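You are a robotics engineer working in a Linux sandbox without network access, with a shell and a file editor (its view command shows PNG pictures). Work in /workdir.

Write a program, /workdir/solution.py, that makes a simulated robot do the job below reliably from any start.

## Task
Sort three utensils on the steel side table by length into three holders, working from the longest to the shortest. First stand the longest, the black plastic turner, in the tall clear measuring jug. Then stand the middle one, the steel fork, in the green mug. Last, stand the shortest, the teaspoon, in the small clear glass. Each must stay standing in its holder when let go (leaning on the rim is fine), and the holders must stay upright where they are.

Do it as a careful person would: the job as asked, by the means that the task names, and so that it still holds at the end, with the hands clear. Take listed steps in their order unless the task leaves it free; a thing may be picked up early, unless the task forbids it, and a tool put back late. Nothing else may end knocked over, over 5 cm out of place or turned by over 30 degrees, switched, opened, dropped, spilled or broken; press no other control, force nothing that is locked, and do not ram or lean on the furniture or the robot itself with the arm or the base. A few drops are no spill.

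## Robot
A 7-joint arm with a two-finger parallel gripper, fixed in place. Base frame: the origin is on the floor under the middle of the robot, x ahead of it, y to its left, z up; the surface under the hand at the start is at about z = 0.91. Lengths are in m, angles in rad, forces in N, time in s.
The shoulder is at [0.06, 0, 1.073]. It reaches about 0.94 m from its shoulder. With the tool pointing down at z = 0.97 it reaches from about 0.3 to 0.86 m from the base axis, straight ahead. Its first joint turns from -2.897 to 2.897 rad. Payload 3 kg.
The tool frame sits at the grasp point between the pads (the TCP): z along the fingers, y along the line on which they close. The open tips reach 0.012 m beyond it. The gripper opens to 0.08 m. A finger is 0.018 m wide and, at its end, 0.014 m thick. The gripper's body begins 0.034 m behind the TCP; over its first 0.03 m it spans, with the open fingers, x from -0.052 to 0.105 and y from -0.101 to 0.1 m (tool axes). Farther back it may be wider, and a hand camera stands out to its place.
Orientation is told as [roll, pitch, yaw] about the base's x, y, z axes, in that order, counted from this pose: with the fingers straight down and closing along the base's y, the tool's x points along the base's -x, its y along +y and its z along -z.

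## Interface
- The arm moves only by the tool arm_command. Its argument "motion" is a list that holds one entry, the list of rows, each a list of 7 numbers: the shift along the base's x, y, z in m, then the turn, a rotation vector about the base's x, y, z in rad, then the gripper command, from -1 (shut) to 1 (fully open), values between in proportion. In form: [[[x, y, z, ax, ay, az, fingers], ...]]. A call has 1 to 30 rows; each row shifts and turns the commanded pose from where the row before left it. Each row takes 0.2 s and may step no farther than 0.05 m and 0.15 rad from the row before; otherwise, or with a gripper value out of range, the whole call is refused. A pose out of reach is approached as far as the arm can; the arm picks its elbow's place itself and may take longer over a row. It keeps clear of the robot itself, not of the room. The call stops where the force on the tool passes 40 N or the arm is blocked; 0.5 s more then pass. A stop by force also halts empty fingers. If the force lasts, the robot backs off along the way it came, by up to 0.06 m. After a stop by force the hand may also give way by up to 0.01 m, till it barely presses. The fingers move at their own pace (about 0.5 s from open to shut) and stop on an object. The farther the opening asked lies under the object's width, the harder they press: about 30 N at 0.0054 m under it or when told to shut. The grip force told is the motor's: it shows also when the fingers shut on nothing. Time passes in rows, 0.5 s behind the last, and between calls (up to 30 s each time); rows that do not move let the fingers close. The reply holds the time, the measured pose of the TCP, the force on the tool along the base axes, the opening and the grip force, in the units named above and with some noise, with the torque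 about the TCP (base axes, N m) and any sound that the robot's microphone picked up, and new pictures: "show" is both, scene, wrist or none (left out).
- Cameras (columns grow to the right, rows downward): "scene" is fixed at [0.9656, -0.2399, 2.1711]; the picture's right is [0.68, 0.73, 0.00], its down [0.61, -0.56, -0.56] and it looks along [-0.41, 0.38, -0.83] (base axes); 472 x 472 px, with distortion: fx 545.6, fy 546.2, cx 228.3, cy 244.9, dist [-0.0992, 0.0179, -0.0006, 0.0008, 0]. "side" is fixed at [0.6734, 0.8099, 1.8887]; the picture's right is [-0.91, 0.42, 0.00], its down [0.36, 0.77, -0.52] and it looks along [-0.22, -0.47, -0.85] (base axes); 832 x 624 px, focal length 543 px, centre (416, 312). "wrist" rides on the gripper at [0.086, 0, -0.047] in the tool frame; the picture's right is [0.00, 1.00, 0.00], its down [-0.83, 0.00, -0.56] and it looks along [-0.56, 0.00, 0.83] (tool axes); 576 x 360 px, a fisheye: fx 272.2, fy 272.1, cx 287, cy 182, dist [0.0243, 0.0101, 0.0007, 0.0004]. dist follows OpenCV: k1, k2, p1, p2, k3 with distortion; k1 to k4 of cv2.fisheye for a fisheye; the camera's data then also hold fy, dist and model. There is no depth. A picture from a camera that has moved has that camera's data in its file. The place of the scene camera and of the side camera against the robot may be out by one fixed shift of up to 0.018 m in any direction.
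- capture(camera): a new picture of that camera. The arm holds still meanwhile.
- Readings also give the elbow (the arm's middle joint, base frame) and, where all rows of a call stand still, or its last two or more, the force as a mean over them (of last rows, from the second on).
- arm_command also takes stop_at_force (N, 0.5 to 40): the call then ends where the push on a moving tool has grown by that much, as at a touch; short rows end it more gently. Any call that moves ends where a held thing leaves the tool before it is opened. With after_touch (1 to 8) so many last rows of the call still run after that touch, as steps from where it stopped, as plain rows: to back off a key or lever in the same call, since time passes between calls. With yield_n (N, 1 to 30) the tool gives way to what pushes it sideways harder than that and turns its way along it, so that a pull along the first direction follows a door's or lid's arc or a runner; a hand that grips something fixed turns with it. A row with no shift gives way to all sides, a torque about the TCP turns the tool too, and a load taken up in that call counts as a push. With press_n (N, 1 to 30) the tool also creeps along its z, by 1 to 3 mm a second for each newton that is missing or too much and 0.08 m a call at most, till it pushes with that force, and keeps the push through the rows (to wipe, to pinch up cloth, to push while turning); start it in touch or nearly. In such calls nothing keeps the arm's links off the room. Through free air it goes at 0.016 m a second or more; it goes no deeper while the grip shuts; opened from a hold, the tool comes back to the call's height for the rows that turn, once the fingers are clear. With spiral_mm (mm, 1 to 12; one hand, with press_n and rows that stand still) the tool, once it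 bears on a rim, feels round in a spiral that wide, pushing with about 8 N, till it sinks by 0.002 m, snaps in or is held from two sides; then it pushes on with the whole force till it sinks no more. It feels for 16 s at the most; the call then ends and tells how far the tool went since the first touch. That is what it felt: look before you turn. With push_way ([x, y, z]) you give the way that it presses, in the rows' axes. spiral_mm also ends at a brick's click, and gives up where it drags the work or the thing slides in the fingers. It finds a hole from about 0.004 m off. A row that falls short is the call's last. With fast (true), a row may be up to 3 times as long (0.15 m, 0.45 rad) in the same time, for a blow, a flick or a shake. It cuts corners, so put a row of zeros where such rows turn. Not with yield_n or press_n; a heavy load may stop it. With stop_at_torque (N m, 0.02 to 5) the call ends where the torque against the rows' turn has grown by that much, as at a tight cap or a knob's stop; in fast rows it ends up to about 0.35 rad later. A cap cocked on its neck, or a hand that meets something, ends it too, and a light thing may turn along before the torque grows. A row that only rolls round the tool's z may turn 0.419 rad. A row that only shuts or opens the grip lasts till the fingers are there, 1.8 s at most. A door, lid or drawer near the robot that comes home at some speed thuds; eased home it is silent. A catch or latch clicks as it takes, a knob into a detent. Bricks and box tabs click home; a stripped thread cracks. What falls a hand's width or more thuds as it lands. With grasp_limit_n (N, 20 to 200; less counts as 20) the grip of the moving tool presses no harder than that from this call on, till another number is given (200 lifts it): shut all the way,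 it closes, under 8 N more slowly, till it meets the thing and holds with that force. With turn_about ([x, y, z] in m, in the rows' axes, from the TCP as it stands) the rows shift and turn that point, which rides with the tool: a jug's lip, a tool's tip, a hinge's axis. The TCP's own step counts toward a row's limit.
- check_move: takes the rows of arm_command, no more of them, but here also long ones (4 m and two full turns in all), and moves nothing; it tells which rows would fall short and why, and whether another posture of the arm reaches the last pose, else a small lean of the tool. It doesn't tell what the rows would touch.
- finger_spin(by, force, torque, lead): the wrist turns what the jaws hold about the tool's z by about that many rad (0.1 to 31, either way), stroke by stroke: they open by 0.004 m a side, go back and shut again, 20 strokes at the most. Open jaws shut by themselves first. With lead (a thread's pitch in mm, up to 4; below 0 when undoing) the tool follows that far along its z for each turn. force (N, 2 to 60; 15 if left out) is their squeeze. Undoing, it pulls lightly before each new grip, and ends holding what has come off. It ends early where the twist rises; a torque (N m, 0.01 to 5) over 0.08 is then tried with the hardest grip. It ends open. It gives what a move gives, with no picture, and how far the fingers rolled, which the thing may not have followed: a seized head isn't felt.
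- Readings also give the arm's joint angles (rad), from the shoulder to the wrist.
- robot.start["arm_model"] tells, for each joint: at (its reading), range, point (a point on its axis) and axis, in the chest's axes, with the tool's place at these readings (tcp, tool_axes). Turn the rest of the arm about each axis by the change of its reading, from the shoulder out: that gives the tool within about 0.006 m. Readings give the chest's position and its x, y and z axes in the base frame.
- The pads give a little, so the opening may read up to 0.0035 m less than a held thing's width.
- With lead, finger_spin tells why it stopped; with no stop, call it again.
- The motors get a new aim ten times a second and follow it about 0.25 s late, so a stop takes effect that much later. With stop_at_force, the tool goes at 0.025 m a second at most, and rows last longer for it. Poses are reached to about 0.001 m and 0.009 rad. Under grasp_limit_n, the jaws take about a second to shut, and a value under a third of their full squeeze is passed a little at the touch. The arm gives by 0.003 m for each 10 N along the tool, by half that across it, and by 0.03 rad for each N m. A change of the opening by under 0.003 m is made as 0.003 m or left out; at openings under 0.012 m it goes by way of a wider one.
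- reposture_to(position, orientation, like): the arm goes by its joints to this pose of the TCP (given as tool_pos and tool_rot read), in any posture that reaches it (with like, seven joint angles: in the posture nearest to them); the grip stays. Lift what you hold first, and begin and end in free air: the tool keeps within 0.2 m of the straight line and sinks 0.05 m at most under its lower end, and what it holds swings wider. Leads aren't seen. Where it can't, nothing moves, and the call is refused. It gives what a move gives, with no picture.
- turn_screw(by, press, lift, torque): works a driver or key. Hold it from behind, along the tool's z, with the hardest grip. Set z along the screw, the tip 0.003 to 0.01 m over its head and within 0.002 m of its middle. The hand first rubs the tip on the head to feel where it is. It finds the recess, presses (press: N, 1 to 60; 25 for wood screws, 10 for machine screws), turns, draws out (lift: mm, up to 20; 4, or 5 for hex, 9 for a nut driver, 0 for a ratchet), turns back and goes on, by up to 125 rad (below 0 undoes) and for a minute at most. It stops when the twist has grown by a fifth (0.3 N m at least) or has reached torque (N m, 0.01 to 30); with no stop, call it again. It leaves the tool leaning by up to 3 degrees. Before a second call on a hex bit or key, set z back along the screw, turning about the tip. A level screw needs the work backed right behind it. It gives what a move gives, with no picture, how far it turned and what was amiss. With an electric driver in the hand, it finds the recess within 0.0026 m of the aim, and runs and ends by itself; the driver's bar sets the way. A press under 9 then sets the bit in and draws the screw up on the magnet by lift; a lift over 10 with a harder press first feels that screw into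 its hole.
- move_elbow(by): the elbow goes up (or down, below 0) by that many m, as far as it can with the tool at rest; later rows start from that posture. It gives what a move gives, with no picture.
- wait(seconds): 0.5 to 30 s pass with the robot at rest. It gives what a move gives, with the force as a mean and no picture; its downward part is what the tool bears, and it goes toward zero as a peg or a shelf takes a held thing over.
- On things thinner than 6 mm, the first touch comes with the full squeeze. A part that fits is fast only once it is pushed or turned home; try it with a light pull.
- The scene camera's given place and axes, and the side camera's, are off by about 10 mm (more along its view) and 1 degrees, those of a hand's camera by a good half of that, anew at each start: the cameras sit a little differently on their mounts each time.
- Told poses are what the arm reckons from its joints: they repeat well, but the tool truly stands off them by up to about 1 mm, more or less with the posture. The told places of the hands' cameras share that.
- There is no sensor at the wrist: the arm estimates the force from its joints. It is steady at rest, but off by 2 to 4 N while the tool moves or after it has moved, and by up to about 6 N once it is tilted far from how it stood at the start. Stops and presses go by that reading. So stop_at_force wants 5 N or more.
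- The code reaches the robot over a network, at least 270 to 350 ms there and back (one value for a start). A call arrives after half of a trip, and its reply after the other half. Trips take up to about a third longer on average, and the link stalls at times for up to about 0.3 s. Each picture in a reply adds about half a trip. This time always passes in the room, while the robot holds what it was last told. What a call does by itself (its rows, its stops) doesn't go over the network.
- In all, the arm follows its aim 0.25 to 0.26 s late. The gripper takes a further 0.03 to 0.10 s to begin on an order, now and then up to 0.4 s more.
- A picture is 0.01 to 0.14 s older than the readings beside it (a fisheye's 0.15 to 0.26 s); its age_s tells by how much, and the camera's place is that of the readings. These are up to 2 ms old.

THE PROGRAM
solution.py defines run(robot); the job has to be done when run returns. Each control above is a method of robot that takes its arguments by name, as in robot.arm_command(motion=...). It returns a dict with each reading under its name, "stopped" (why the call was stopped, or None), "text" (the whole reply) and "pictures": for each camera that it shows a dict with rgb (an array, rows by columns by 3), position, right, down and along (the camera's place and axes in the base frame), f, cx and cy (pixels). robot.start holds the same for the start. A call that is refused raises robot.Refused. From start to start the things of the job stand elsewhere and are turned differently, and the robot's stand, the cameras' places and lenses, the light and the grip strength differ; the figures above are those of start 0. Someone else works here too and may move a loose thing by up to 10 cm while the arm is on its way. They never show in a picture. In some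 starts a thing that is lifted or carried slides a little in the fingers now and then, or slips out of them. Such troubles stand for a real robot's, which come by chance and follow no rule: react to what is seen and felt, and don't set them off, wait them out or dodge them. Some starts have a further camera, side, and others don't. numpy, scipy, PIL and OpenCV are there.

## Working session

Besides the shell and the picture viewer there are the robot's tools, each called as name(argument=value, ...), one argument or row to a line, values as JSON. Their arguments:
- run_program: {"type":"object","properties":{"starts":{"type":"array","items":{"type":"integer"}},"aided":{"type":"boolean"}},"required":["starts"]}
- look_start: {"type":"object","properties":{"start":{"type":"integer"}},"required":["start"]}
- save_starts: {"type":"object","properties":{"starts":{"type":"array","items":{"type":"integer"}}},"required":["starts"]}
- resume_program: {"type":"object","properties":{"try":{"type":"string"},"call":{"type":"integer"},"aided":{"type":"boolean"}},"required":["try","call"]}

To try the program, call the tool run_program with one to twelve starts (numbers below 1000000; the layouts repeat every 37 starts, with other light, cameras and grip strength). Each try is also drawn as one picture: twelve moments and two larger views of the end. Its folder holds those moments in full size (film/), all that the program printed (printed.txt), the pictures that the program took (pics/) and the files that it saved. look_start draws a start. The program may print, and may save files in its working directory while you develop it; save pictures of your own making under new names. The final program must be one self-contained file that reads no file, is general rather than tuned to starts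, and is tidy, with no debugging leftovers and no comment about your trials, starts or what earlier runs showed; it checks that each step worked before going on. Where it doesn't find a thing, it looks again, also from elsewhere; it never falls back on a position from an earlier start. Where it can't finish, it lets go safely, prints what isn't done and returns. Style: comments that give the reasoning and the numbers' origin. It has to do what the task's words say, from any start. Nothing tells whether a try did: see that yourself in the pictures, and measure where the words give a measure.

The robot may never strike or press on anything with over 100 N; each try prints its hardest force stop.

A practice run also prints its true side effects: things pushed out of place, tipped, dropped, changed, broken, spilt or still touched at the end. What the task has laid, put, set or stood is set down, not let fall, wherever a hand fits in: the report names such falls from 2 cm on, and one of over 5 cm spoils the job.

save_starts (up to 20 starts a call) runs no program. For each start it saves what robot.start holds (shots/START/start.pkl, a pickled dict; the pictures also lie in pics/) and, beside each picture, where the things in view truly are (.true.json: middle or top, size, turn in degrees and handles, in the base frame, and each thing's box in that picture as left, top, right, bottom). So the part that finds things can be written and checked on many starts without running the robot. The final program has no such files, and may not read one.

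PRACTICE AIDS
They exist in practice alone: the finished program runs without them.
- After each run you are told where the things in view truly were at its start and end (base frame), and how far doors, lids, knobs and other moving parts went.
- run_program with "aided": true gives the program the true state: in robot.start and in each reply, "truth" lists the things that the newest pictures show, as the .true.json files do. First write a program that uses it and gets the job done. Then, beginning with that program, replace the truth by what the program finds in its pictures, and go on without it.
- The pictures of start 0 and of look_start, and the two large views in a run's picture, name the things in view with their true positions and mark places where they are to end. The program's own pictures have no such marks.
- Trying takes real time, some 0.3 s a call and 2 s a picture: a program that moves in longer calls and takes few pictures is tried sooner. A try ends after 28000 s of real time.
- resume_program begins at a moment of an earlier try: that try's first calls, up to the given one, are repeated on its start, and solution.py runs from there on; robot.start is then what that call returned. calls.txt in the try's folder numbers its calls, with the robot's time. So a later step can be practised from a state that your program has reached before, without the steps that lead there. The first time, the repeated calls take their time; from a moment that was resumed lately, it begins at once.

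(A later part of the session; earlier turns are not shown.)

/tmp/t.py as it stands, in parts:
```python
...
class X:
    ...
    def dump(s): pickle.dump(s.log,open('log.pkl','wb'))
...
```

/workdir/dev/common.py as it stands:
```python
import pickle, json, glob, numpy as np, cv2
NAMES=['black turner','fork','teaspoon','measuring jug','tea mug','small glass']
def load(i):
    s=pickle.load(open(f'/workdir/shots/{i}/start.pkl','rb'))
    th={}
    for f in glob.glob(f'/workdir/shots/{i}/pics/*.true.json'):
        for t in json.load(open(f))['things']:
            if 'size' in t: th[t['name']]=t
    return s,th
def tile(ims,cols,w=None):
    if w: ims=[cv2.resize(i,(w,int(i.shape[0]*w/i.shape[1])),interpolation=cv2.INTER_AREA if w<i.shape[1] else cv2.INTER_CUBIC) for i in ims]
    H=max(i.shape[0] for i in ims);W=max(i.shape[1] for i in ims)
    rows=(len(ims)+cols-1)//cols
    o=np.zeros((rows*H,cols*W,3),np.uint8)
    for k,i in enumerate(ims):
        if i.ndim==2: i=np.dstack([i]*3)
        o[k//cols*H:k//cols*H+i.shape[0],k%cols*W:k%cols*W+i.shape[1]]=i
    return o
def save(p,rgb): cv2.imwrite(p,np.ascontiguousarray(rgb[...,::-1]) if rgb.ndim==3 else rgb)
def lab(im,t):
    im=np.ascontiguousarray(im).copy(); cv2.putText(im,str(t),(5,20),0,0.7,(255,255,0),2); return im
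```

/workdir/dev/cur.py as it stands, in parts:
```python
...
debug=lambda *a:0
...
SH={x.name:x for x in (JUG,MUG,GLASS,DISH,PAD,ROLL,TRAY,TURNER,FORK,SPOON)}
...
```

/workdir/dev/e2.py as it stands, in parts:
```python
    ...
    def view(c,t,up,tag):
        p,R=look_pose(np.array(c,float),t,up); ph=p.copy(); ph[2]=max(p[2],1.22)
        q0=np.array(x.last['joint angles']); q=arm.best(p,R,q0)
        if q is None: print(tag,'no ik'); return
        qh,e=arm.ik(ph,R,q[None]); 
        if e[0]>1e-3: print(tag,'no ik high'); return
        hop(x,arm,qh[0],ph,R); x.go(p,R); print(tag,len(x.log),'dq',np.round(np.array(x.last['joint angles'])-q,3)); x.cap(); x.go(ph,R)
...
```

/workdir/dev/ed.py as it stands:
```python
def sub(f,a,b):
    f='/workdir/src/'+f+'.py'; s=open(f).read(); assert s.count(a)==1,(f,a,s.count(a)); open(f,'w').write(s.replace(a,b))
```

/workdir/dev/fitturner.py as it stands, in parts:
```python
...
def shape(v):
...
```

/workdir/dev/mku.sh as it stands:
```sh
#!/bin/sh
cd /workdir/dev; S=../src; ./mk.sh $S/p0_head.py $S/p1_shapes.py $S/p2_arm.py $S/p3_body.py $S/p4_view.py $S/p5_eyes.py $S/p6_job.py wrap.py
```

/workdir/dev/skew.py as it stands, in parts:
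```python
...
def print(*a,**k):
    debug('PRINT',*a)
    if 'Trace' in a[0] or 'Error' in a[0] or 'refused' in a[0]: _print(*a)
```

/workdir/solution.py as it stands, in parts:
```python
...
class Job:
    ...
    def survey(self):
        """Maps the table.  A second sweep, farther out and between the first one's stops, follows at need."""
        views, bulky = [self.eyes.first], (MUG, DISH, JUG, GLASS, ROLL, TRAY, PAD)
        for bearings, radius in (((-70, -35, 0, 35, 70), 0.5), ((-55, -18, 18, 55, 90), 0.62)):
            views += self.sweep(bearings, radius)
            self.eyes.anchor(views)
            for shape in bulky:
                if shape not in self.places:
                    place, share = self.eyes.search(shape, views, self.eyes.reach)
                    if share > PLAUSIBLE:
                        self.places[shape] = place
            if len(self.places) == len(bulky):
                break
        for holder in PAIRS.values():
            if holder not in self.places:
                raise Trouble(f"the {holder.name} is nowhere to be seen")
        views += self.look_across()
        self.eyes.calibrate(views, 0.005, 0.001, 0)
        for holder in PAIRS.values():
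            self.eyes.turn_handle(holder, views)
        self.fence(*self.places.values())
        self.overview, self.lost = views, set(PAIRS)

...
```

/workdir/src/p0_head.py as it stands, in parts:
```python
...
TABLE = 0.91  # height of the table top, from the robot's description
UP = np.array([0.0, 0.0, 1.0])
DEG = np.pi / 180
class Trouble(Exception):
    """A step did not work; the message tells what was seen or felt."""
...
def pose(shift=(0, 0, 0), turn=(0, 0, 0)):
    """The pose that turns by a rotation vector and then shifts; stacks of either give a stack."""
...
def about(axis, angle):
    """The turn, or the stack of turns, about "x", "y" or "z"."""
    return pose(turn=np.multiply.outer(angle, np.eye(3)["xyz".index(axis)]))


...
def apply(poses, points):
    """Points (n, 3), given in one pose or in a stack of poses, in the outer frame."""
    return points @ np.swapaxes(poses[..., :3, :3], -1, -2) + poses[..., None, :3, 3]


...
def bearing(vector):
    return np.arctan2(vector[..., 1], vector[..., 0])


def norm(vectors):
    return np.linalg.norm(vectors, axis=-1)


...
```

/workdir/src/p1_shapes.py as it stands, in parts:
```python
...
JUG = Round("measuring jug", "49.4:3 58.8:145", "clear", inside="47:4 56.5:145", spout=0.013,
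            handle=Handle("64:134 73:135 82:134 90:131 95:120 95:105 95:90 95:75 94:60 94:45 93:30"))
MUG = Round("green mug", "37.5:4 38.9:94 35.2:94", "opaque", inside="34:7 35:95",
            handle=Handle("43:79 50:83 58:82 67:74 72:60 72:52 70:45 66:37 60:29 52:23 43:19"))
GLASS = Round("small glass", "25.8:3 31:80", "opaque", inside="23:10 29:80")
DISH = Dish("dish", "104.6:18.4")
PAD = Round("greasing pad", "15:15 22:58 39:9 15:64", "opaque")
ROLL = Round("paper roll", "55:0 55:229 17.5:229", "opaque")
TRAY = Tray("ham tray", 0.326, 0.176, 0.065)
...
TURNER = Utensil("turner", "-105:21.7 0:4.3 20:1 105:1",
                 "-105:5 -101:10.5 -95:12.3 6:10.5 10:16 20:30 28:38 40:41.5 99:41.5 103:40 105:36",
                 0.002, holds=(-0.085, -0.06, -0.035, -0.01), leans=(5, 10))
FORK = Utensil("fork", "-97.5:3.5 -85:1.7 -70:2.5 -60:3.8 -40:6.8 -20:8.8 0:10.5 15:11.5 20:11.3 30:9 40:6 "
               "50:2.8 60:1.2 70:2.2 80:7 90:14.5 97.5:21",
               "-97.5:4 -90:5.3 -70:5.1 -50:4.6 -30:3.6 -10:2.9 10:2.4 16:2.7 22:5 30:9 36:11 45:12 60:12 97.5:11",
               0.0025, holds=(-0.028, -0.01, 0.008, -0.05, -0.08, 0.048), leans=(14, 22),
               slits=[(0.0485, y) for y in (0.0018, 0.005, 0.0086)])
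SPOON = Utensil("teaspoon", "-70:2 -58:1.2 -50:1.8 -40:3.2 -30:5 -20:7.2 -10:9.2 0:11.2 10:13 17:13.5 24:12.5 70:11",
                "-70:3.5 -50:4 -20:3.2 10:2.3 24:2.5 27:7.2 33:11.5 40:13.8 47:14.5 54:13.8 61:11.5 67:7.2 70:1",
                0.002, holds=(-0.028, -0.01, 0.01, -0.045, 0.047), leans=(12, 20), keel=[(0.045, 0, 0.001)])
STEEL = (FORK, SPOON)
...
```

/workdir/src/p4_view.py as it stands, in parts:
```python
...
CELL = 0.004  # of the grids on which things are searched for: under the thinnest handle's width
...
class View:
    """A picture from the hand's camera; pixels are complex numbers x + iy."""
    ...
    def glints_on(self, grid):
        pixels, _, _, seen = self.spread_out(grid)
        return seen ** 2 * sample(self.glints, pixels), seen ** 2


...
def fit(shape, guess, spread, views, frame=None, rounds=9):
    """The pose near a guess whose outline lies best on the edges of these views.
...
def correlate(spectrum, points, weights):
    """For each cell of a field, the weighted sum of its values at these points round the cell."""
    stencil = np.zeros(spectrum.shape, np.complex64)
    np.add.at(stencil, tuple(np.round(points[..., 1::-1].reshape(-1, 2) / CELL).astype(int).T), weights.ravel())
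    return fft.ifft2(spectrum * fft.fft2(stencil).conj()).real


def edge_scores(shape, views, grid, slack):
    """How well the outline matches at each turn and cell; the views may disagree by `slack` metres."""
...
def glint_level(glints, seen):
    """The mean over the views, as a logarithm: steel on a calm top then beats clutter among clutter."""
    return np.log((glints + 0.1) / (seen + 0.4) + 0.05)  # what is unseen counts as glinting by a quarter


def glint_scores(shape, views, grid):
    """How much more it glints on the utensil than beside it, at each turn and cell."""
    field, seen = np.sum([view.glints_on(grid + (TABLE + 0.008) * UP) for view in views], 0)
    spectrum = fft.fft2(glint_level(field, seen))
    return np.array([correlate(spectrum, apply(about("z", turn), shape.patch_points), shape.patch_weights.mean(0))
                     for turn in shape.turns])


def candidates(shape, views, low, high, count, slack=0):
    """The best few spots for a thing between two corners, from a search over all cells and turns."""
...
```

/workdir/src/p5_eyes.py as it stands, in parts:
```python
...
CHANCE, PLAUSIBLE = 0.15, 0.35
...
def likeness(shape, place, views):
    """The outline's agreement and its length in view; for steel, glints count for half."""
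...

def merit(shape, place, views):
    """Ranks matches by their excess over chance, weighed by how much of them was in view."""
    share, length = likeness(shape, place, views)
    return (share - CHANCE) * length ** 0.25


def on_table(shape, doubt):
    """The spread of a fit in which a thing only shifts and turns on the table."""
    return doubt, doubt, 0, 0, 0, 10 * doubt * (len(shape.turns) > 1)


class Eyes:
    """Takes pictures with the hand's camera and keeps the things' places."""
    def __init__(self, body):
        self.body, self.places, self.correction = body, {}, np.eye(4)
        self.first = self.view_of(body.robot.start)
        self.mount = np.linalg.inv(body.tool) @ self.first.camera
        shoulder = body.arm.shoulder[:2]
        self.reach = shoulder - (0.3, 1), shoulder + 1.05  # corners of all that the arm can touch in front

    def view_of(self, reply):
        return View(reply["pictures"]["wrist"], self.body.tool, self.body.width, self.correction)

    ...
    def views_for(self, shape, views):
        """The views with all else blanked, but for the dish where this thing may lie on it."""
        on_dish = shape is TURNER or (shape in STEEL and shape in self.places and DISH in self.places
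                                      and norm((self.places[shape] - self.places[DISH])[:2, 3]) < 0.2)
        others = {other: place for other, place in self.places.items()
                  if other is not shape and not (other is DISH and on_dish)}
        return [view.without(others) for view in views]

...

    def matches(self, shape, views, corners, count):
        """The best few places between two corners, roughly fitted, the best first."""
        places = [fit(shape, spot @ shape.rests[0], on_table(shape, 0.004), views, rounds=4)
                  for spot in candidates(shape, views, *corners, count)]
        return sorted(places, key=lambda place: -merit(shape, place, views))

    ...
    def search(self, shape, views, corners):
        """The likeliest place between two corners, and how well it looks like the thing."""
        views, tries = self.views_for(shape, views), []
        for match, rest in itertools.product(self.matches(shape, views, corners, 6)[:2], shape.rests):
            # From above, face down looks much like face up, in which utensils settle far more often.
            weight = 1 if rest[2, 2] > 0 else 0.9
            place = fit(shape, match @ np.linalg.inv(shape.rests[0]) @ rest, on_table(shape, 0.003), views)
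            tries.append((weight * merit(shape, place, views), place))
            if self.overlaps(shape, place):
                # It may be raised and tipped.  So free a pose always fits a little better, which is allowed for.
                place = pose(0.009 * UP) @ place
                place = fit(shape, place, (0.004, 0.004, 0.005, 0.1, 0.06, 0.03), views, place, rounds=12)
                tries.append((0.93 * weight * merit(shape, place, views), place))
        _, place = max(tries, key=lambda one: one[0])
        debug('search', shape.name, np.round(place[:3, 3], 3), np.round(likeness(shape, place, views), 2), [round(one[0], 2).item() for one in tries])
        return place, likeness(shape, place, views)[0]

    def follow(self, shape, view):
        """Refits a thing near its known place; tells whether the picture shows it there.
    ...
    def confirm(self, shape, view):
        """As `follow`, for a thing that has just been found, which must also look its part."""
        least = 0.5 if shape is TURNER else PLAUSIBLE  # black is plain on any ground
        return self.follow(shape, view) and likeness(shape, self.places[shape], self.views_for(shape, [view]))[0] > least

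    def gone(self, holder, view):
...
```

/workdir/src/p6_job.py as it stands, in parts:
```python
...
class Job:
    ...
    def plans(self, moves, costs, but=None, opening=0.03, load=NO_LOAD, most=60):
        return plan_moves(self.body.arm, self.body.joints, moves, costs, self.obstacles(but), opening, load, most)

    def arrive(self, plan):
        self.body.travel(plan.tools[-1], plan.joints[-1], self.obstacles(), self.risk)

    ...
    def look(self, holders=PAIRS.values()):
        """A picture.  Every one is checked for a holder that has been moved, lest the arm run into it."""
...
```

```bash
cd /workdir/dev; export OMP_NUM_THREADS=1; cat >> cur.py <<'E'
def surveys(pat='*'):
    for f in sorted(glob.glob(f'sv/{pat}.pkl')):
        d=pickle.load(open(f,'rb')); E=Eyes.__new__(Eyes); E.places={SH[k]:p for k,p in d['places'].items()}; E.correction=d['corr']
        yield f[3:-4].replace('_start','.'),E,[View(p,t,w,d['corr']) for p,t,w in d['views']],{SH[k]:t for k,t in d['truth'].items()},d
def true_pose(sh,t,V):
    return max((fit(sh,pose((*t['centre'][:2],0))@about('z',(t['yaw']+a)*DEG)@sh.rests[0],on_table(sh,.003),V) for a in (0,180)),key=lambda p:merit(sh,p,V))
E
cat > t29.py <<'E'
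from cur import *
import pickle
out={}
for k,(run,E,V,T,d) in enumerate(surveys()):
    if k%2!=int(sys.argv[1]): continue
    miss=[s.name for s in (JUG,MUG,GLASS,DISH,PAD,ROLL,TRAY) if s not in E.places]
    spots=[p[:2,3] for p in E.places.values()]; ev=np.min(spots,0)-.25,np.max(spots,0)+.25
    hull=ConvexHull(spots+[T[TURNER]['centre'][:2]]).equations
    E.places[TURNER],_=E.search(TURNER,V,(np.array(T[TURNER]['centre'][:2])-.13,np.array(T[TURNER]['centre'][:2])+.13))
    s=f'{run} {miss}'
    for sh in STEEL:
        W=E.views_for(sh,V); p=true_pose(sh,T[sh],W); ranks=[]
        import cur
        for steel in ((FORK,SPOON),()):
            cur.STEEL=steel; C=candidates(sh,W,*ev,30); cur.STEEL=(FORK,SPOON)
            ranks.append(next((i for i,c in enumerate(C) if norm(c[:2,3]-p[:2,3])<.02 and abs(c[:3,0]@p[:3,0])>.97),99))
        s+=f' | {sh.name} {ranks} merit {merit(sh,p,W):.2f} out {(hull[:,:2]@p[:2,3]+hull[:,2]).max():.2f}'
        E.places[sh]=p
    out[run]={k.name:p for k,p in E.places.items()}
    print(s,flush=True)
pickle.dump(out,open(f'tp{sys.argv[1]}.pkl','wb'))
E
(timeout 570 python t29.py 0 > o0.log 2>&1 &) ; timeout 570 python t29.py 1 > o1.log 2>&1; sleep 8; cat o0.log o1.log | sort
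```

```text
012.11 [] | fork [0, 0] merit 1.50 out -0.09 | teaspoon [0, 99] merit 0.63 out 0.08
012.13 [] | fork [0, 11] merit 2.24 out -0.07 | teaspoon [0, 99] merit 1.63 out 0.03
012.15 [] | fork [0, 0] merit 2.39 out -0.12 | teaspoon [0, 0] merit 2.52 out -0.21
012.16 [] | fork [0, 10] merit 1.80 out -0.03 | teaspoon [0, 0] merit 2.49 out -0.13
012.2 [] | fork [0, 0] merit 2.84 out -0.22 | teaspoon [0, 3] merit 1.77 out -0.09
012.4 [] | fork [0, 0] merit 2.62 out -0.16 | teaspoon [0, 0] merit 2.45 out -0.12
012.5 [] | fork [0, 0] merit 2.01 out -0.09 | teaspoon [0, 99] merit 1.10 out 0.08
012.9 ['greasing pad'] | fork [1, 22] merit 1.59 out 0.04 | teaspoon [0, 99] merit 1.24 out 0.15
013.17 [] | fork [0, 0] merit 2.04 out -0.10 | teaspoon [0, 99] merit 1.36 out -0.03
013.19 [] | fork [0, 13] merit 2.58 out -0.09 | teaspoon [0, 0] merit 2.34 out -0.13
013.21 [] | fork [0, 5] merit 2.48 out -0.15 | teaspoon [0, 0] merit 2.17 out -0.17
013.22 [] | fork [0, 0] merit 2.48 out -0.15 | teaspoon [0, 6] merit 1.42 out -0.12
013.23 [] | fork [1, 5] merit 1.61 out -0.10 | teaspoon [0, 0] merit 2.49 out -0.18
013.24 [] | fork [0, 0] merit 1.49 out -0.05 | teaspoon [0, 0] merit 2.05 out -0.13
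014.0 [] | fork [0, 99] merit 1.24 out 0.05 | teaspoon [0, 0] merit 1.55 out 0.10
016.25 [] | fork [0, 99] merit 1.84 out -0.09 | teaspoon [0, 99] merit 1.03 out -0.05
016.26 [] | fork [0, 9] merit 1.50 out -0.01 | teaspoon [0, 0] merit 2.13 out -0.12
016.27 [] | fork [0, 1] merit 1.44 out 0.05 | teaspoon [0, 0] merit 1.42 out 0.08
016.28 [] | fork [0, 5] merit 1.92 out -0.17 | teaspoon [0, 0] merit 2.39 out -0.16
016.29 [] | fork [0, 15] merit 2.06 out -0.11 | teaspoon [0, 0] merit 1.93 out -0.01
016.30 ['greasing pad'] | fork [0, 99] merit 1.48 out -0.00 | teaspoon [0, 99] merit 1.31 out 0.15
016.31 [] | fork [0, 7] merit 1.86 out -0.05 | teaspoon [0, 0] merit 2.59 out -0.13
016.32 [] | fork [0, 99] merit 1.27 out -0.11 | teaspoon [0, 99] merit 1.83 out -0.07
016.33 [] | fork [0, 1] merit 2.02 out -0.02 | teaspoon [0, 0] merit 2.50 out -0.11
016.34 [] | fork [0, 8] merit 1.32 out -0.05 | teaspoon [0, 0] merit 2.24 out -0.18
016.36 [] | fork [0, 0] merit 1.78 out -0.07 | teaspoon [0, 0] merit 1.78 out -0.02
018.104 [] | fork [0, 0] merit 1.28 out -0.08 | teaspoon [0, 99] merit 1.19 out 0.03
018.37 [] | fork [0, 99] merit 1.13 out 0.05 | teaspoon [0, 12] merit 1.42 out 0.10
018.38 [] | fork [0, 20] merit 1.40 out -0.08 | teaspoon [2, 99] merit 0.97 out -0.03
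018.40 [] | fork [0, 22] merit 1.26 out -0.09 | teaspoon [5, 99] merit 1.48 out 0.02
018.43 [] | fork [0, 2] merit 1.68 out -0.15 | teaspoon [0, 99] merit 1.49 out -0.07
018.45 [] | fork [3, 6] merit 0.94 out 0.04 | teaspoon [0, 0] merit 2.51 out -0.15
018.47 [] | fork [1, 8] merit 1.37 out 0.04 | teaspoon [1, 99] merit 0.83 out 0.04
018.49 [] | fork [0, 9] merit 1.49 out -0.11 | teaspoon [0, 19] merit 1.62 out 0.02
018.51 [] | fork [0, 99] merit 2.05 out -0.06 | teaspoon [0, 0] merit 2.02 out 0.05
018.55 [] | fork [0, 0] merit 2.56 out -0.14 | teaspoon [99, 2] merit 0.97 out 0.02
018.57 [] | fork [0, 99] merit 0.98 out 0.03 | teaspoon [0, 0] merit 2.56 out -0.18
018.67 [] | fork [0, 29] merit 1.42 out -0.08 | teaspoon [0, 99] merit 1.37 out 0.03
```

```bash
cd /workdir/dev; export OMP_NUM_THREADS=1; cat > t30.py <<'E'
from cur import *
TP={**pickle.load(open('tp0.pkl','rb')),**pickle.load(open('tp1.pkl','rb'))}
def rank(scores,grid,shape,p):
    scores=scores.copy(); first=None; false=None
    d=norm(grid[...,:2]-p[:2,3]); al=np.abs(np.cos(shape.turns-bearing(p[:3,0])))
    tr=scores[al>.98][:,d<.012].max()
    scores[np.ix_(al>.7,*[np.arange(n) for n in d.shape])]=np.where(d<.08,-np.inf,scores[al>.7]); scores[:,d<.03]=-np.inf
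    f=scores.max(); n=0
    while n<30 and scores.max()>tr:
        turn,row,column=np.unravel_index(scores.argmax(),scores.shape); n+=1
        alike=np.cos(np.subtract(shape.turns,shape.turns[turn]))>np.cos(30*DEG)
        scores[alike,max(row-6,0):row+7,max(column-6,0):column+7]=-np.inf
    return n,tr/f
res=[]
for k,(run,E,V,T,d) in enumerate(surveys()):
    if k%2!=int(sys.argv[1]): continue
    P={SH[k]:p for k,p in TP[run].items()}; E.places[TURNER]=P[TURNER]
    for sh in STEEL:
        spots=[p[:2,3] for p in E.places.values()]; low,high=np.min(spots,0)-.25,np.max(spots,0)+.25; hull=ConvexHull(spots).equations
        W=E.views_for(sh,V); p=P[sh]
        x,y=np.meshgrid(*(s+CELL*np.arange(fft.next_fast_len(round((e-s)/CELL))) for s,e in zip(low,high))); grid=np.dstack([x,y,0*x])
        mask=((grid[...,:2]@hull[:,:2].T+hull[:,2]).max(-1)<.25)&(norm(grid[...,:2]-[.06,0])>.25)
        field,seen=np.sum([v.glints_on(grid+(TABLE+.008)*UP) for v in W],0)
        def G(level):
            sp=fft.fft2(level); return np.array([correlate(sp,apply(about('z',t),sh.patch_points),sh.patch_weights.mean(0)) for t in sh.turns],np.float32)
        g0=G(glint_level(field,seen))
        B=lambda a:cv2.GaussianBlur(np.float32(a),(0,0),5)
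        w=seen/(seen+.4); fill=(B(w*field/(seen+1e-6))+.0025)/(B(w)+.01)
        g1=G(np.log((field+.4*fill)/(seen+.4)+.05))
        g2=G(np.log((field+1.5*fill)/(seen+1.5)+.05))
        e=edge_scores(sh,W,grid,0); en=np.clip(e,0,None)/e[:,mask].max()
        M=lambda s:np.where(mask,s,0)
        r=[rank(s,grid,sh,p) for s in (g0,M(g0),M(g1),M(g2),M(e),M(g1+.3*en),M(np.clip(g1,0,None)*en**.5),M(np.clip(g2,0,None)*en**.5))]
        print(run,sh.name[:4],' '.join('%2d %.2f |'%x for x in r),flush=True)
        E.places[sh]=p
E
(timeout 570 python t30.py 0 > o0.log 2>&1 &) ; timeout 570 python t30.py 1 > o1.log 2>&1; sleep 8; cat o0.log o1.log | sort | awk '{m=9; for(i=4;i<=NF;i+=3) if($i<m && i!=16) m=$i; if(m<1.12) print}'; cat o0.log o1.log | awk '{n++; for(i=4;i<=NF;i+=3){s[i]+=log($i>0.1?$i:0.1); r[i]+=($(i-1)>0)}} END{for(i=4;i<=NF;i+=3) printf "%.2f/%d ", exp(s[i]/n), r[i]; print n}'
```

```text
012.11 teas  0 1.04 |  0 1.04 |  0 1.22 |  0 1.20 | 30 0.41 |  0 1.17 |  0 1.18 |  0 1.15 |
012.5 teas  0 1.10 |  0 1.13 |  0 1.15 |  0 1.22 | 30 0.67 |  0 1.18 |  0 1.25 |  0 1.29 |
012.9 fork  1 0.98 |  0 1.12 |  0 1.12 |  0 1.13 | 15 0.76 |  0 1.07 |  0 1.14 |  0 1.14 |
012.9 teas  0 1.09 |  0 1.09 |  0 1.16 |  0 1.15 | 30 0.48 |  0 1.10 |  0 1.07 |  0 1.06 |
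013.23 fork  1 0.87 |  1 0.87 |  1 0.87 |  1 0.85 |  5 0.96 |  1 0.99 |  0 1.13 |  0 1.10 |
014.0 fork  0 1.17 |  0 1.26 |  0 1.38 |  0 1.38 | 30 0.69 |  0 1.06 |  0 1.05 |  0 1.03 |
014.0 teas  0 1.04 |  0 1.04 |  0 1.13 |  0 1.10 |  0 1.06 |  0 1.29 |  0 1.58 |  0 1.54 |
016.26 fork  0 1.09 |  0 1.09 |  0 1.10 |  0 1.08 |  9 0.90 |  0 1.05 |  0 1.08 |  0 1.07 |
016.27 fork  0 1.00 |  0 1.17 |  0 1.17 |  0 1.16 |  0 1.09 |  0 1.17 |  0 1.27 |  0 1.22 |
016.27 teas  0 1.02 |  0 1.23 |  0 1.19 |  0 1.30 |  0 1.04 |  0 1.35 |  0 1.57 |  0 1.54 |
016.33 fork  0 1.06 |  0 1.06 |  0 1.06 |  0 1.04 |  1 0.97 |  0 1.18 |  0 1.44 |  0 1.45 |
018.104 teas  0 1.05 |  0 1.09 |  0 1.14 |  0 1.35 | 30 0.58 |  0 1.24 |  0 1.57 |  0 1.59 |
018.37 teas  0 1.05 |  0 1.05 |  0 1.15 |  0 1.13 | 12 0.88 |  0 1.30 |  0 1.55 |  0 1.46 |
018.38 teas  2 0.97 |  1 0.98 |  0 1.05 |  0 1.06 | 30 0.71 |  0 1.02 |  0 1.01 |  0 1.04 |
018.40 teas  5 0.85 |  4 0.85 |  2 0.95 |  2 0.96 | 30 0.75 |  0 1.13 |  0 1.38 |  0 1.37 |
018.45 fork  3 0.86 |  3 0.86 |  3 0.85 |  4 0.80 |  8 0.90 |  2 0.91 |  2 0.93 |  2 0.87 |
018.47 fork  1 0.89 |  0 1.14 |  0 1.13 |  0 1.08 |  9 0.86 |  0 1.06 |  0 1.08 |  0 1.04 |
018.47 teas  1 0.97 |  1 0.97 |  0 1.01 |  0 1.02 | 30 0.78 |  0 1.04 |  0 1.07 |  0 1.08 |
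018.55 teas 30 0.80 | 16 0.87 |  6 0.88 |  7 0.90 |  2 0.98 |  0 1.08 |  0 1.13 |  0 1.09 |
018.57 fork  0 1.15 |  0 1.15 |  0 1.14 |  0 1.07 | 30 0.51 |  1 0.97 |  1 0.81 |  2 0.77 |
1.30/8 1.34/6 1.39/4 1.43/4 0.93/42 1.43/3 1.71/2 1.72/2 74
```

```bash
cd /workdir/dev; export OMP_NUM_THREADS=1; python - <<'E'
from ed import sub
sub('p4_view','''def glint_level(glints, seen):
    """The mean over the views, as a logarithm: steel on a calm top then beats clutter among clutter."""
    return np.log((glints + 0.1) / (seen + 0.4) + 0.05)  # what is unseen counts as glinting by a quarter
''','''def glint_level(glints, seen, unseen=0.25):
    """The mean over the views, as a logarithm: steel on a calm top then beats clutter among clutter."""
    return np.log((glints + 0.4 * unseen) / (seen + 0.4) + 0.05)
''')
sub('p4_view','''    field, seen = np.sum([view.glints_on(grid + (TABLE + 0.008) * UP) for view in views], 0)
    spectrum = fft.fft2(glint_level(field, seen))
''','''    glints, seen = np.sum([view.glints_on(grid + (TABLE + 0.008) * UP) for view in views], 0)
    # What is hidden is taken to be like the 20 mm around it, lest the gap itself look like steel.
    near_glints, near_seen = (cv2.GaussianBlur(part / (seen + 0.4), (0, 0), 0.02 / CELL) for part in (glints, seen))
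    spectrum = fft.fft2(glint_level(glints, seen, (near_glints + 0.0025) / (near_seen + 0.01)))
''')
sub('p4_view','''    scores = glint_scores(shape, views, grid) if shape in STEEL else edge_scores(shape, views, grid, slack)
''','''    scores = edge_scores(shape, views, grid, slack)
    if shape in STEEL:
        # Its edges are faint and its glints fade on a bright top, but little else has both.
        scores = np.clip(scores, 0, None) ** 0.4 * glint_scores(shape, views, grid)
''')
sub('p5_eyes','''    def search(self, shape, views, corners):''','''    def search(self, shape, views, corners, count=8):''')
sub('p5_eyes','''self.matches(shape, views, corners, 6)''','''self.matches(shape, views, corners, count)''')
sub('p6_job','''            place, _ = self.eyes.search(shape, views, corners)
''','''            place, _ = self.eyes.search(shape, views, corners, count=8 * (attempt + 1))
''')
sub('p6_job','''        plans = self.plans(tools[:, None], costs, opening=self.body.opening, load=self.body.load, most=30)
        if not plans:
            debug('no view', np.round(target, 2), distances, headings)
            return []
        self.arrive(plans[0])
        return [self.look()]
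''','''        for plan in self.plans(tools[:, None], costs, opening=self.body.opening, load=self.body.load, most=30)[:8]:
            with contextlib.suppress(NoWay):
                self.arrive(plan)
                return [self.look()]
        debug('no view', np.round(target, 2), distances, headings)
        return []
''')
sub('p3_body','''raise Trouble("there is no clear way for the arm")''','''raise NoWay("there is no clear way for the arm")''')
sub('p0_head','''import copy
''','''import contextlib
import copy
''')
sub('p0_head','''    """A step did not work; the message tells what was seen or felt."""
''','''    """A step did not work; the message tells what was seen or felt."""


class NoWay(Trouble):
    """The arm has not moved, because no route to its goal is clear."""
''')
E
grep -H -E "search (greasing|paper|ham|small)" ../runs/01[2368]*/debug.txt | awk -F'[][]' '{split($4,a," "); if(a[1]<0.40) print}' | sed 's,../runs/,,; s,/debug.txt,,' | cut -c1-130
cat > t31.py <<'E'
from cur import *
TP={**pickle.load(open('tp0.pkl','rb')),**pickle.load(open('tp1.pkl','rb'))}
for k,(run,E,V,T,d) in enumerate(surveys()):
    if k%2!=int(sys.argv[1]): continue
    P={SH[k]:p for k,p in TP[run].items()}; E.places[TURNER]=P[TURNER]; s=run
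    for sh in STEEL:
        spots=[p[:2,3] for p in E.places.values()]; ev=np.min(spots,0)-.25,np.max(spots,0)+.25; t=time.time()
        W=E.views_for(sh,V); M=E.matches(sh,W,ev,8); d=[norm(m[:2,3]-P[sh][:2,3]) for m in M]; me=[merit(sh,m,W) for m in M]
        s+=' | %s %3.0f true %.2f false %.2f %.1fs'%(sh.name[:4],1e3*d[0],max([m for m,x in zip(me,d) if x<.08],default=0),max([m for m,x in zip(me,d) if x>.08],default=0),time.time()-t)
        E.places[sh]=P[sh]
    print(s,flush=True)
E
(timeout 570 python t31.py 0 > o0.log 2>&1 &) ; timeout 570 python t31.py 1 > o1.log 2>&1; sleep 8; cat o0.log o1.log | sort | awk '$4>15 || $12>15 || $6<1.5*$8 || $14<1.5*$16'; cat o0.log o1.log | wc -l
```

```text
012_start9:16 search greasing pad [0.371 0.855] [  0.34 382.86] [0.83, 0.21]
012_start9:31 search greasing pad [0.369 0.856] [  0.35 977.73] [1.11, 0.29]
013_start21:16 search greasing pad [0.342 0.822] [  0.38 364.84] [1.01, 0.73]
013_start22:15 search greasing pad [0.402 0.822] [  0.39 543.75] [1.14, 0.42]
013_start5:199 search small glass [0.453 0.228] [  0.26 124.59] [0.35, 0.32]
013_start5:202 search small glass [0.323 0.277] [ 0.24 41.98] [0.09, 0.22]
013_start5:202 search small glass [0.477 0.248] [  0.19 378.24] [0.16, 0.12]
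013_start5:204 search small glass [0.434 0.301] [  0.2  446.87] [0.25, 0.03]
013_start5:217 search small glass [0.678 0.251] [   0.34 1522.31] [1.18, -0.13]
013_start5:223 search small glass [0.678 0.251] [   0.37 1648.2 ] [1.37, -0.2]
016_start30:16 search greasing pad [0.406 0.818 0.91 ] [  0.34 505.15] [0.89, 0.12]
016_start30:31 search greasing pad [0.403 0.824 0.91 ] [   0.34 1111.44] [1.08, 0.32]
016_start31:15 search paper roll [ 0.011 -0.47   0.91 ] [  0.23 742.87] [0.42, 0.19]
016_start32:16 search greasing pad [0.413 0.749 0.91 ] [  0.38 430.79] [1.06, 0.34]
016_start33:15 search paper roll [-0.004 -0.483  0.91 ] [  0.25 727.39] [0.52, 0.42]
018_start40:16 search ham tray [ 0.557 -0.047  0.91 ] [   0.26 1831.03] [0.73, 0.65]
018_start40:31 search greasing pad [0.367 0.79  0.91 ] [   0.38 1045.4 ] [1.29, 0.58]
012.11 | fork   9 true 1.54 false 0.37 12.6s | teas 645 true 0.39 false 0.85 7.7s
012.5 | fork   2 true 1.95 false 0.70 8.3s | teas   4 true 1.11 false 0.90 9.2s
013.22 | fork   5 true 2.53 false 0.90 6.2s | teas   1 true 1.45 false 1.04 5.4s
013.23 | fork   1 true 1.63 false 1.16 5.2s | teas   0 true 2.48 false 0.35 4.2s
014.0 | fork   9 true 1.05 false 0.83 3.0s | teas   0 true 1.55 false 0.72 7.2s
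016.25 | fork   0 true 1.85 false 0.51 6.7s | teas  11 true 0.64 false 0.59 1.8s
016.26 | fork   5 true 1.33 false 0.95 7.3s | teas   0 true 2.13 false 0.60 8.1s
016.30 | fork  10 true 1.29 false 0.86 10.0s | teas   1 true 1.30 false 0.90 8.9s
018.104 | fork   8 true 1.25 false 0.66 6.4s | teas   0 true 1.17 false 0.86 7.5s
018.38 | fork   1 true 1.49 false 1.04 4.1s | teas   3 true 0.98 false 0.84 2.9s
018.40 | fork   3 true 1.19 false 0.95 3.8s | teas   1 true 1.34 false 0.77 3.3s
018.45 | fork   6 true 0.95 false 0.85 5.1s | teas   0 true 2.51 false 0.43 8.6s
018.47 | fork  12 true 0.91 false 0.91 4.9s | teas   7 true 0.91 false 0.86 3.2s
018.55 | fork   0 true 2.55 false 0.65 7.6s | teas   1 true 1.01 false 0.82 6.8s
018.67 | fork  11 true 1.06 false 0.78 5.4s | teas   0 true 1.32 false 0.72 4.9s
37
```

```bash
cd /workdir/dev; export OMP_NUM_THREADS=1; cat > t31.py <<'E'
from cur import *
TP={**pickle.load(open('tp0.pkl','rb')),**pickle.load(open('tp1.pkl','rb'))}
for k,(run,E,V,T,d) in enumerate(surveys()):
    if k%2!=int(sys.argv[1]): continue
    P={SH[k]:p for k,p in TP[run].items()}; E.places[TURNER]=P[TURNER]; s=run
    for sh in STEEL:
        spots=[p[:2,3] for p in E.places.values()]; ev=np.min(spots,0)-.25,np.max(spots,0)+.25; hull=ConvexHull(spots).equations
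        W=E.views_for(sh,V); M=E.matches(sh,W,ev,8); O=P[SPOON if sh is FORK else FORK]
        for m in M:
            me=merit(sh,m,W)
            if norm(m[:2,3]-P[sh][:2,3])>.1 and me>.6: print(run,sh.name[:4],'%.2f'%me,'%.2f %d'%likeness(sh,m,W),m[:2,3],'out %.2f r %.2f'%((hull[:,:2]@m[:2,3]+hull[:,2]).max(),norm(m[:2,3]-[.06,0])),'OTHER'*bool(norm(m[:2,3]-O[:2,3])<.08),flush=True)
        E.places[sh]=P[sh]
E
(timeout 570 python t31.py 0 > o0.log 2>&1 &) ; timeout 570 python t31.py 1 > o1.log 2>&1; sleep 12; cat o0.log o1.log | grep -c OTHER; cat o0.log o1.log | grep -v OTHER | sort -k3 -r | head -50
```

```text
29
016.29 teas 1.27 0.43 438 [0.976 0.346] out 0.07 r 0.98 
012.15 fork 1.15 0.34 1343 [ 0.316 -0.537] out 0.19 r 0.60 
013.22 teas 1.04 0.39 372 [0.467 0.93 ] out 0.12 r 1.01 
018.38 fork 1.04 0.32 1259 [ 0.542 -0.166] out 0.19 r 0.51 
018.38 fork 1.00 0.32 1261 [ 0.513 -0.144] out 0.16 r 0.48 
012.15 fork 0.96 0.31 1288 [ 0.318 -0.547] out 0.20 r 0.60 
016.29 fork 0.96 0.30 1476 [0.225 0.163] out 0.12 r 0.23 
013.23 fork 0.96 0.29 2163 [ 0.386 -0.08 ] out 0.16 r 0.34 
018.40 fork 0.95 0.28 2805 [ 0.564 -0.189] out 0.10 r 0.54 
016.28 fork 0.93 0.29 1789 [ 0.606 -0.156] out 0.14 r 0.57 
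018.47 fork 0.91 0.32 829 [0.989 0.147] out 0.14 r 0.94 
018.38 fork 0.91 0.31 1101 [0.269 0.038] out 0.14 r 0.21 
018.49 fork 0.91 0.29 1701 [0.174 0.139] out 0.11 r 0.18 
012.5 teas 0.90 0.34 543 [ 0.591 -0.286] out 0.15 r 0.60 
016.30 teas 0.90 0.32 874 [ 0.628 -0.189] out 0.10 r 0.60 
013.17 fork 0.89 0.31 993 [0.164 0.152] out 0.11 r 0.18 
013.21 fork 0.89 0.31 876 [0.263 0.029] out 0.14 r 0.21 
018.38 fork 0.89 0.29 1705 [ 0.537 -0.161] out 0.19 r 0.50 
018.38 fork 0.89 0.29 1569 [ 0.512 -0.136] out 0.15 r 0.47 
012.9 fork 0.89 0.28 2477 [0.445 0.003] out 0.21 r 0.39 
016.27 fork 0.88 0.29 1711 [0.243 0.143] out 0.15 r 0.23 
018.40 fork 0.87 0.27 2441 [ 0.569 -0.196] out 0.11 r 0.55 
018.104 teas 0.86 0.39 166 [-0.116  0.477] out 0.25 r 0.51 
018.47 teas 0.86 0.32 637 [0.222 0.097] out 0.10 r 0.19 
016.30 fork 0.86 0.27 2887 [ 0.454 -0.007] out 0.08 r 0.39 
012.11 teas 0.85 0.32 559 [0.124 0.197] out 0.12 r 0.21 
018.38 teas 0.84 0.32 621 [0.23  0.158] out 0.10 r 0.23 
018.57 fork 0.83 0.28 1668 [0.229 0.162] out 0.10 r 0.23 
014.0 fork 0.83 0.28 1519 [0.244 0.145] out 0.09 r 0.23 
016.31 fork 0.83 0.27 2069 [0.424 0.025] out 0.18 r 0.36 
016.30 fork 0.83 0.26 2972 [ 0.479 -0.033] out 0.08 r 0.42 
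012.15 teas 0.82 0.32 553 [ 0.316 -0.529] out 0.18 r 0.59 
016.27 teas 0.82 0.31 699 [0.256 0.128] out 0.16 r 0.23 
013.23 fork 0.82 0.27 1860 [ 0.392 -0.087] out 0.16 r 0.34 
012.9 fork 0.81 0.27 1808 [0.446 0.003] out 0.21 r 0.39 
014.0 fork 0.80 0.27 2260 [ 0.383 -0.002] out 0.17 r 0.32 
016.30 fork 0.80 0.26 2466 [0.793 0.233] out -0.07 r 0.77 
016.27 teas 0.79 0.31 654 [0.331 0.053] out 0.18 r 0.28 
013.21 teas 0.79 0.31 577 [ 0.559 -0.185] out 0.20 r 0.53 
018.49 fork 0.79 0.29 1109 [ 0.412 -0.108] out 0.19 r 0.37 
016.31 fork 0.79 0.28 1542 [0.425 0.02 ] out 0.19 r 0.37 
014.0 fork 0.79 0.28 1533 [0.249 0.14 ] out 0.09 r 0.23 
013.21 fork 0.78 0.27 1596 [ 0.535 -0.157] out 0.16 r 0.50 
018.67 fork 0.78 0.26 2395 [ 0.483 -0.036] out 0.08 r 0.42 
013.23 fork 0.77 0.28 1295 [0.188 0.131] out 0.12 r 0.18 
018.40 teas 0.77 0.28 1081 [ 0.587 -0.215] out 0.13 r 0.57 
018.67 fork 0.76 0.26 2647 [0.427 0.021] out 0.08 r 0.37 
016.36 teas 0.75 0.32 364 [ 0.66  -0.177] out 0.13 r 0.63 
013.17 teas 0.75 0.31 459 [0.155 0.163] out 0.11 r 0.19 
012.13 fork 0.75 0.29 879 [0.273 0.02 ] out 0.19 r 0.21 
```

```bash
cd /workdir/dev; export OMP_NUM_THREADS=1; python - <<'E'
from ed import sub
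sub('p5_eyes','''def merit(shape, place, views):
    """Ranks matches by their excess over chance, weighed by how much of them was in view."""
    share, length = likeness(shape, place, views)
    return (share - CHANCE) * length ** 0.25


''','')
sub('p5_eyes','''    def matches(self, shape, views, corners, count):''','''    def merit(self, shape, place, views):
        """Ranks matches by their excess over chance, weighed by how much of them was in view.

        Each close look that came to nothing there takes off a fifth, so that others get their turn.
        """
        share, length = likeness(shape, place, views)
        failures = sum(norm((place - other)[:2, 3]) < 0.05 for other in self.spurned)
        return (share - CHANCE) * length ** 0.25 * 0.8 ** failures

    def matches(self, shape, views, corners, count):''')
s=open('/workdir/src/p5_eyes.py').read()
s=s.replace('-merit(shape','-self.merit(shape').replace('weight * merit(shape','weight * self.merit(shape')
open('/workdir/src/p5_eyes.py','w').write(s)
sub('p5_eyes','''        self.first = self.view_of(body.robot.start)
''','''        self.spurned = []  # matches for the thing being sought that were not borne out
        self.first = self.view_of(body.robot.start)
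''')
sub('p5_eyes','''        return self.follow(shape, view) and likeness(shape, self.places[shape], self.views_for(shape, [view]))[0] > least
''','''        sure = self.follow(shape, view) and likeness(shape, self.places[shape], self.views_for(shape, [view]))[0] > least
        self.spurned = [] if sure else [*self.spurned, self.places[shape]]
        return sure
''')
sub('p6_job','''                    if share > PLAUSIBLE:
                        self.places[shape] = place''','''                    if share > 2 * CHANCE:
                        self.places[shape] = place''')
E
sed -i 's/E.correction=d\[.corr.\]$/&; E.spurned=[]/' cur.py; echo 'def merit(sh,p,V): s,l=likeness(sh,p,V); return (s-CHANCE)*l**.25' >> cur.py; ./mku.sh; python -c "import ast;ast.parse(open('/workdir/solution.py').read())"; python audit.py '018*' | cut -c1-260; python st.py 2>/dev/null | tail -20; cat st.py | head -20
```

```text
018_start104 SLIP tu@57 5s 22cm z1.06 | "utensil slipped out of"@57 | stop@57 | tu>52@73 | "turner is not where it"@74 | tu>19@75 | sp>7@154 | "fingers shut beside th"@154
018_start37 
018_start38 sp>100@129 | "teaspoon is not where "@130
018_start40 
018_start43 stop@127 | fo fell 20
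018_start45 "fork is not where it w"@100
018_start47 
018_start49 stop@140
018_start51 
018_start55 "e is no clear way for "@64 | "e is no clear way for "@72 | "e is no clear way for "@79 | "e is no clear way for "@86 | "e is no clear way for "@93 | "e is no clear way for "@100 | "e is no clear way for "@107 | "e is no clear way for "@114 | "e is
018_start57 MUG>62@66 | "green mug is not where"@69
018_start67 stop@68 | MUG>52@81 | "green mug is not where"@92
import sys,glob,re,collections
D=collections.defaultdict(list)
for f in sorted(g for p in sys.argv[1:] for g in glob.glob(f'/workdir/runs/{p}/debug.txt')):
    L=[l.split() for l in open(f) if l.split()[1] not in ('route',)]
    k=0; prev=None
    for i,l in enumerate(L):
        if l[1]=='pick': k=0
        if l[1]=='follow':
            name=' '.join(l[2:-4]); kind='find' if L[i-1][1]=='search' else 'holder' if L[i-1][1]=='hand' else f'pick{k}'; k+=1
            D[name,kind].append(f"{l[-4][1:]}/{l[-3].replace('0.','.')}"+('!' if i+1<len(L) and L[i+1][1] in('PRINT','rival') else ''))
        if l[1]=='gone?' and int(l[-1])>150: D[' '.join(l[2:-2]),'gone'].append(l[-2][1:])
        if l[1]=='stands': D[l[2],'stands'].append(l[3])
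        if l[1]=='hand': D['','hand'].append(f'{l[2][1:]}>{l[3][1:]}:{l[4]}') if float(l[3])>float(l[2])+.05 or float(l[2])<.4 else None
for k in sorted(D): print(k,' '.join(sorted(set(D[k]))))
```

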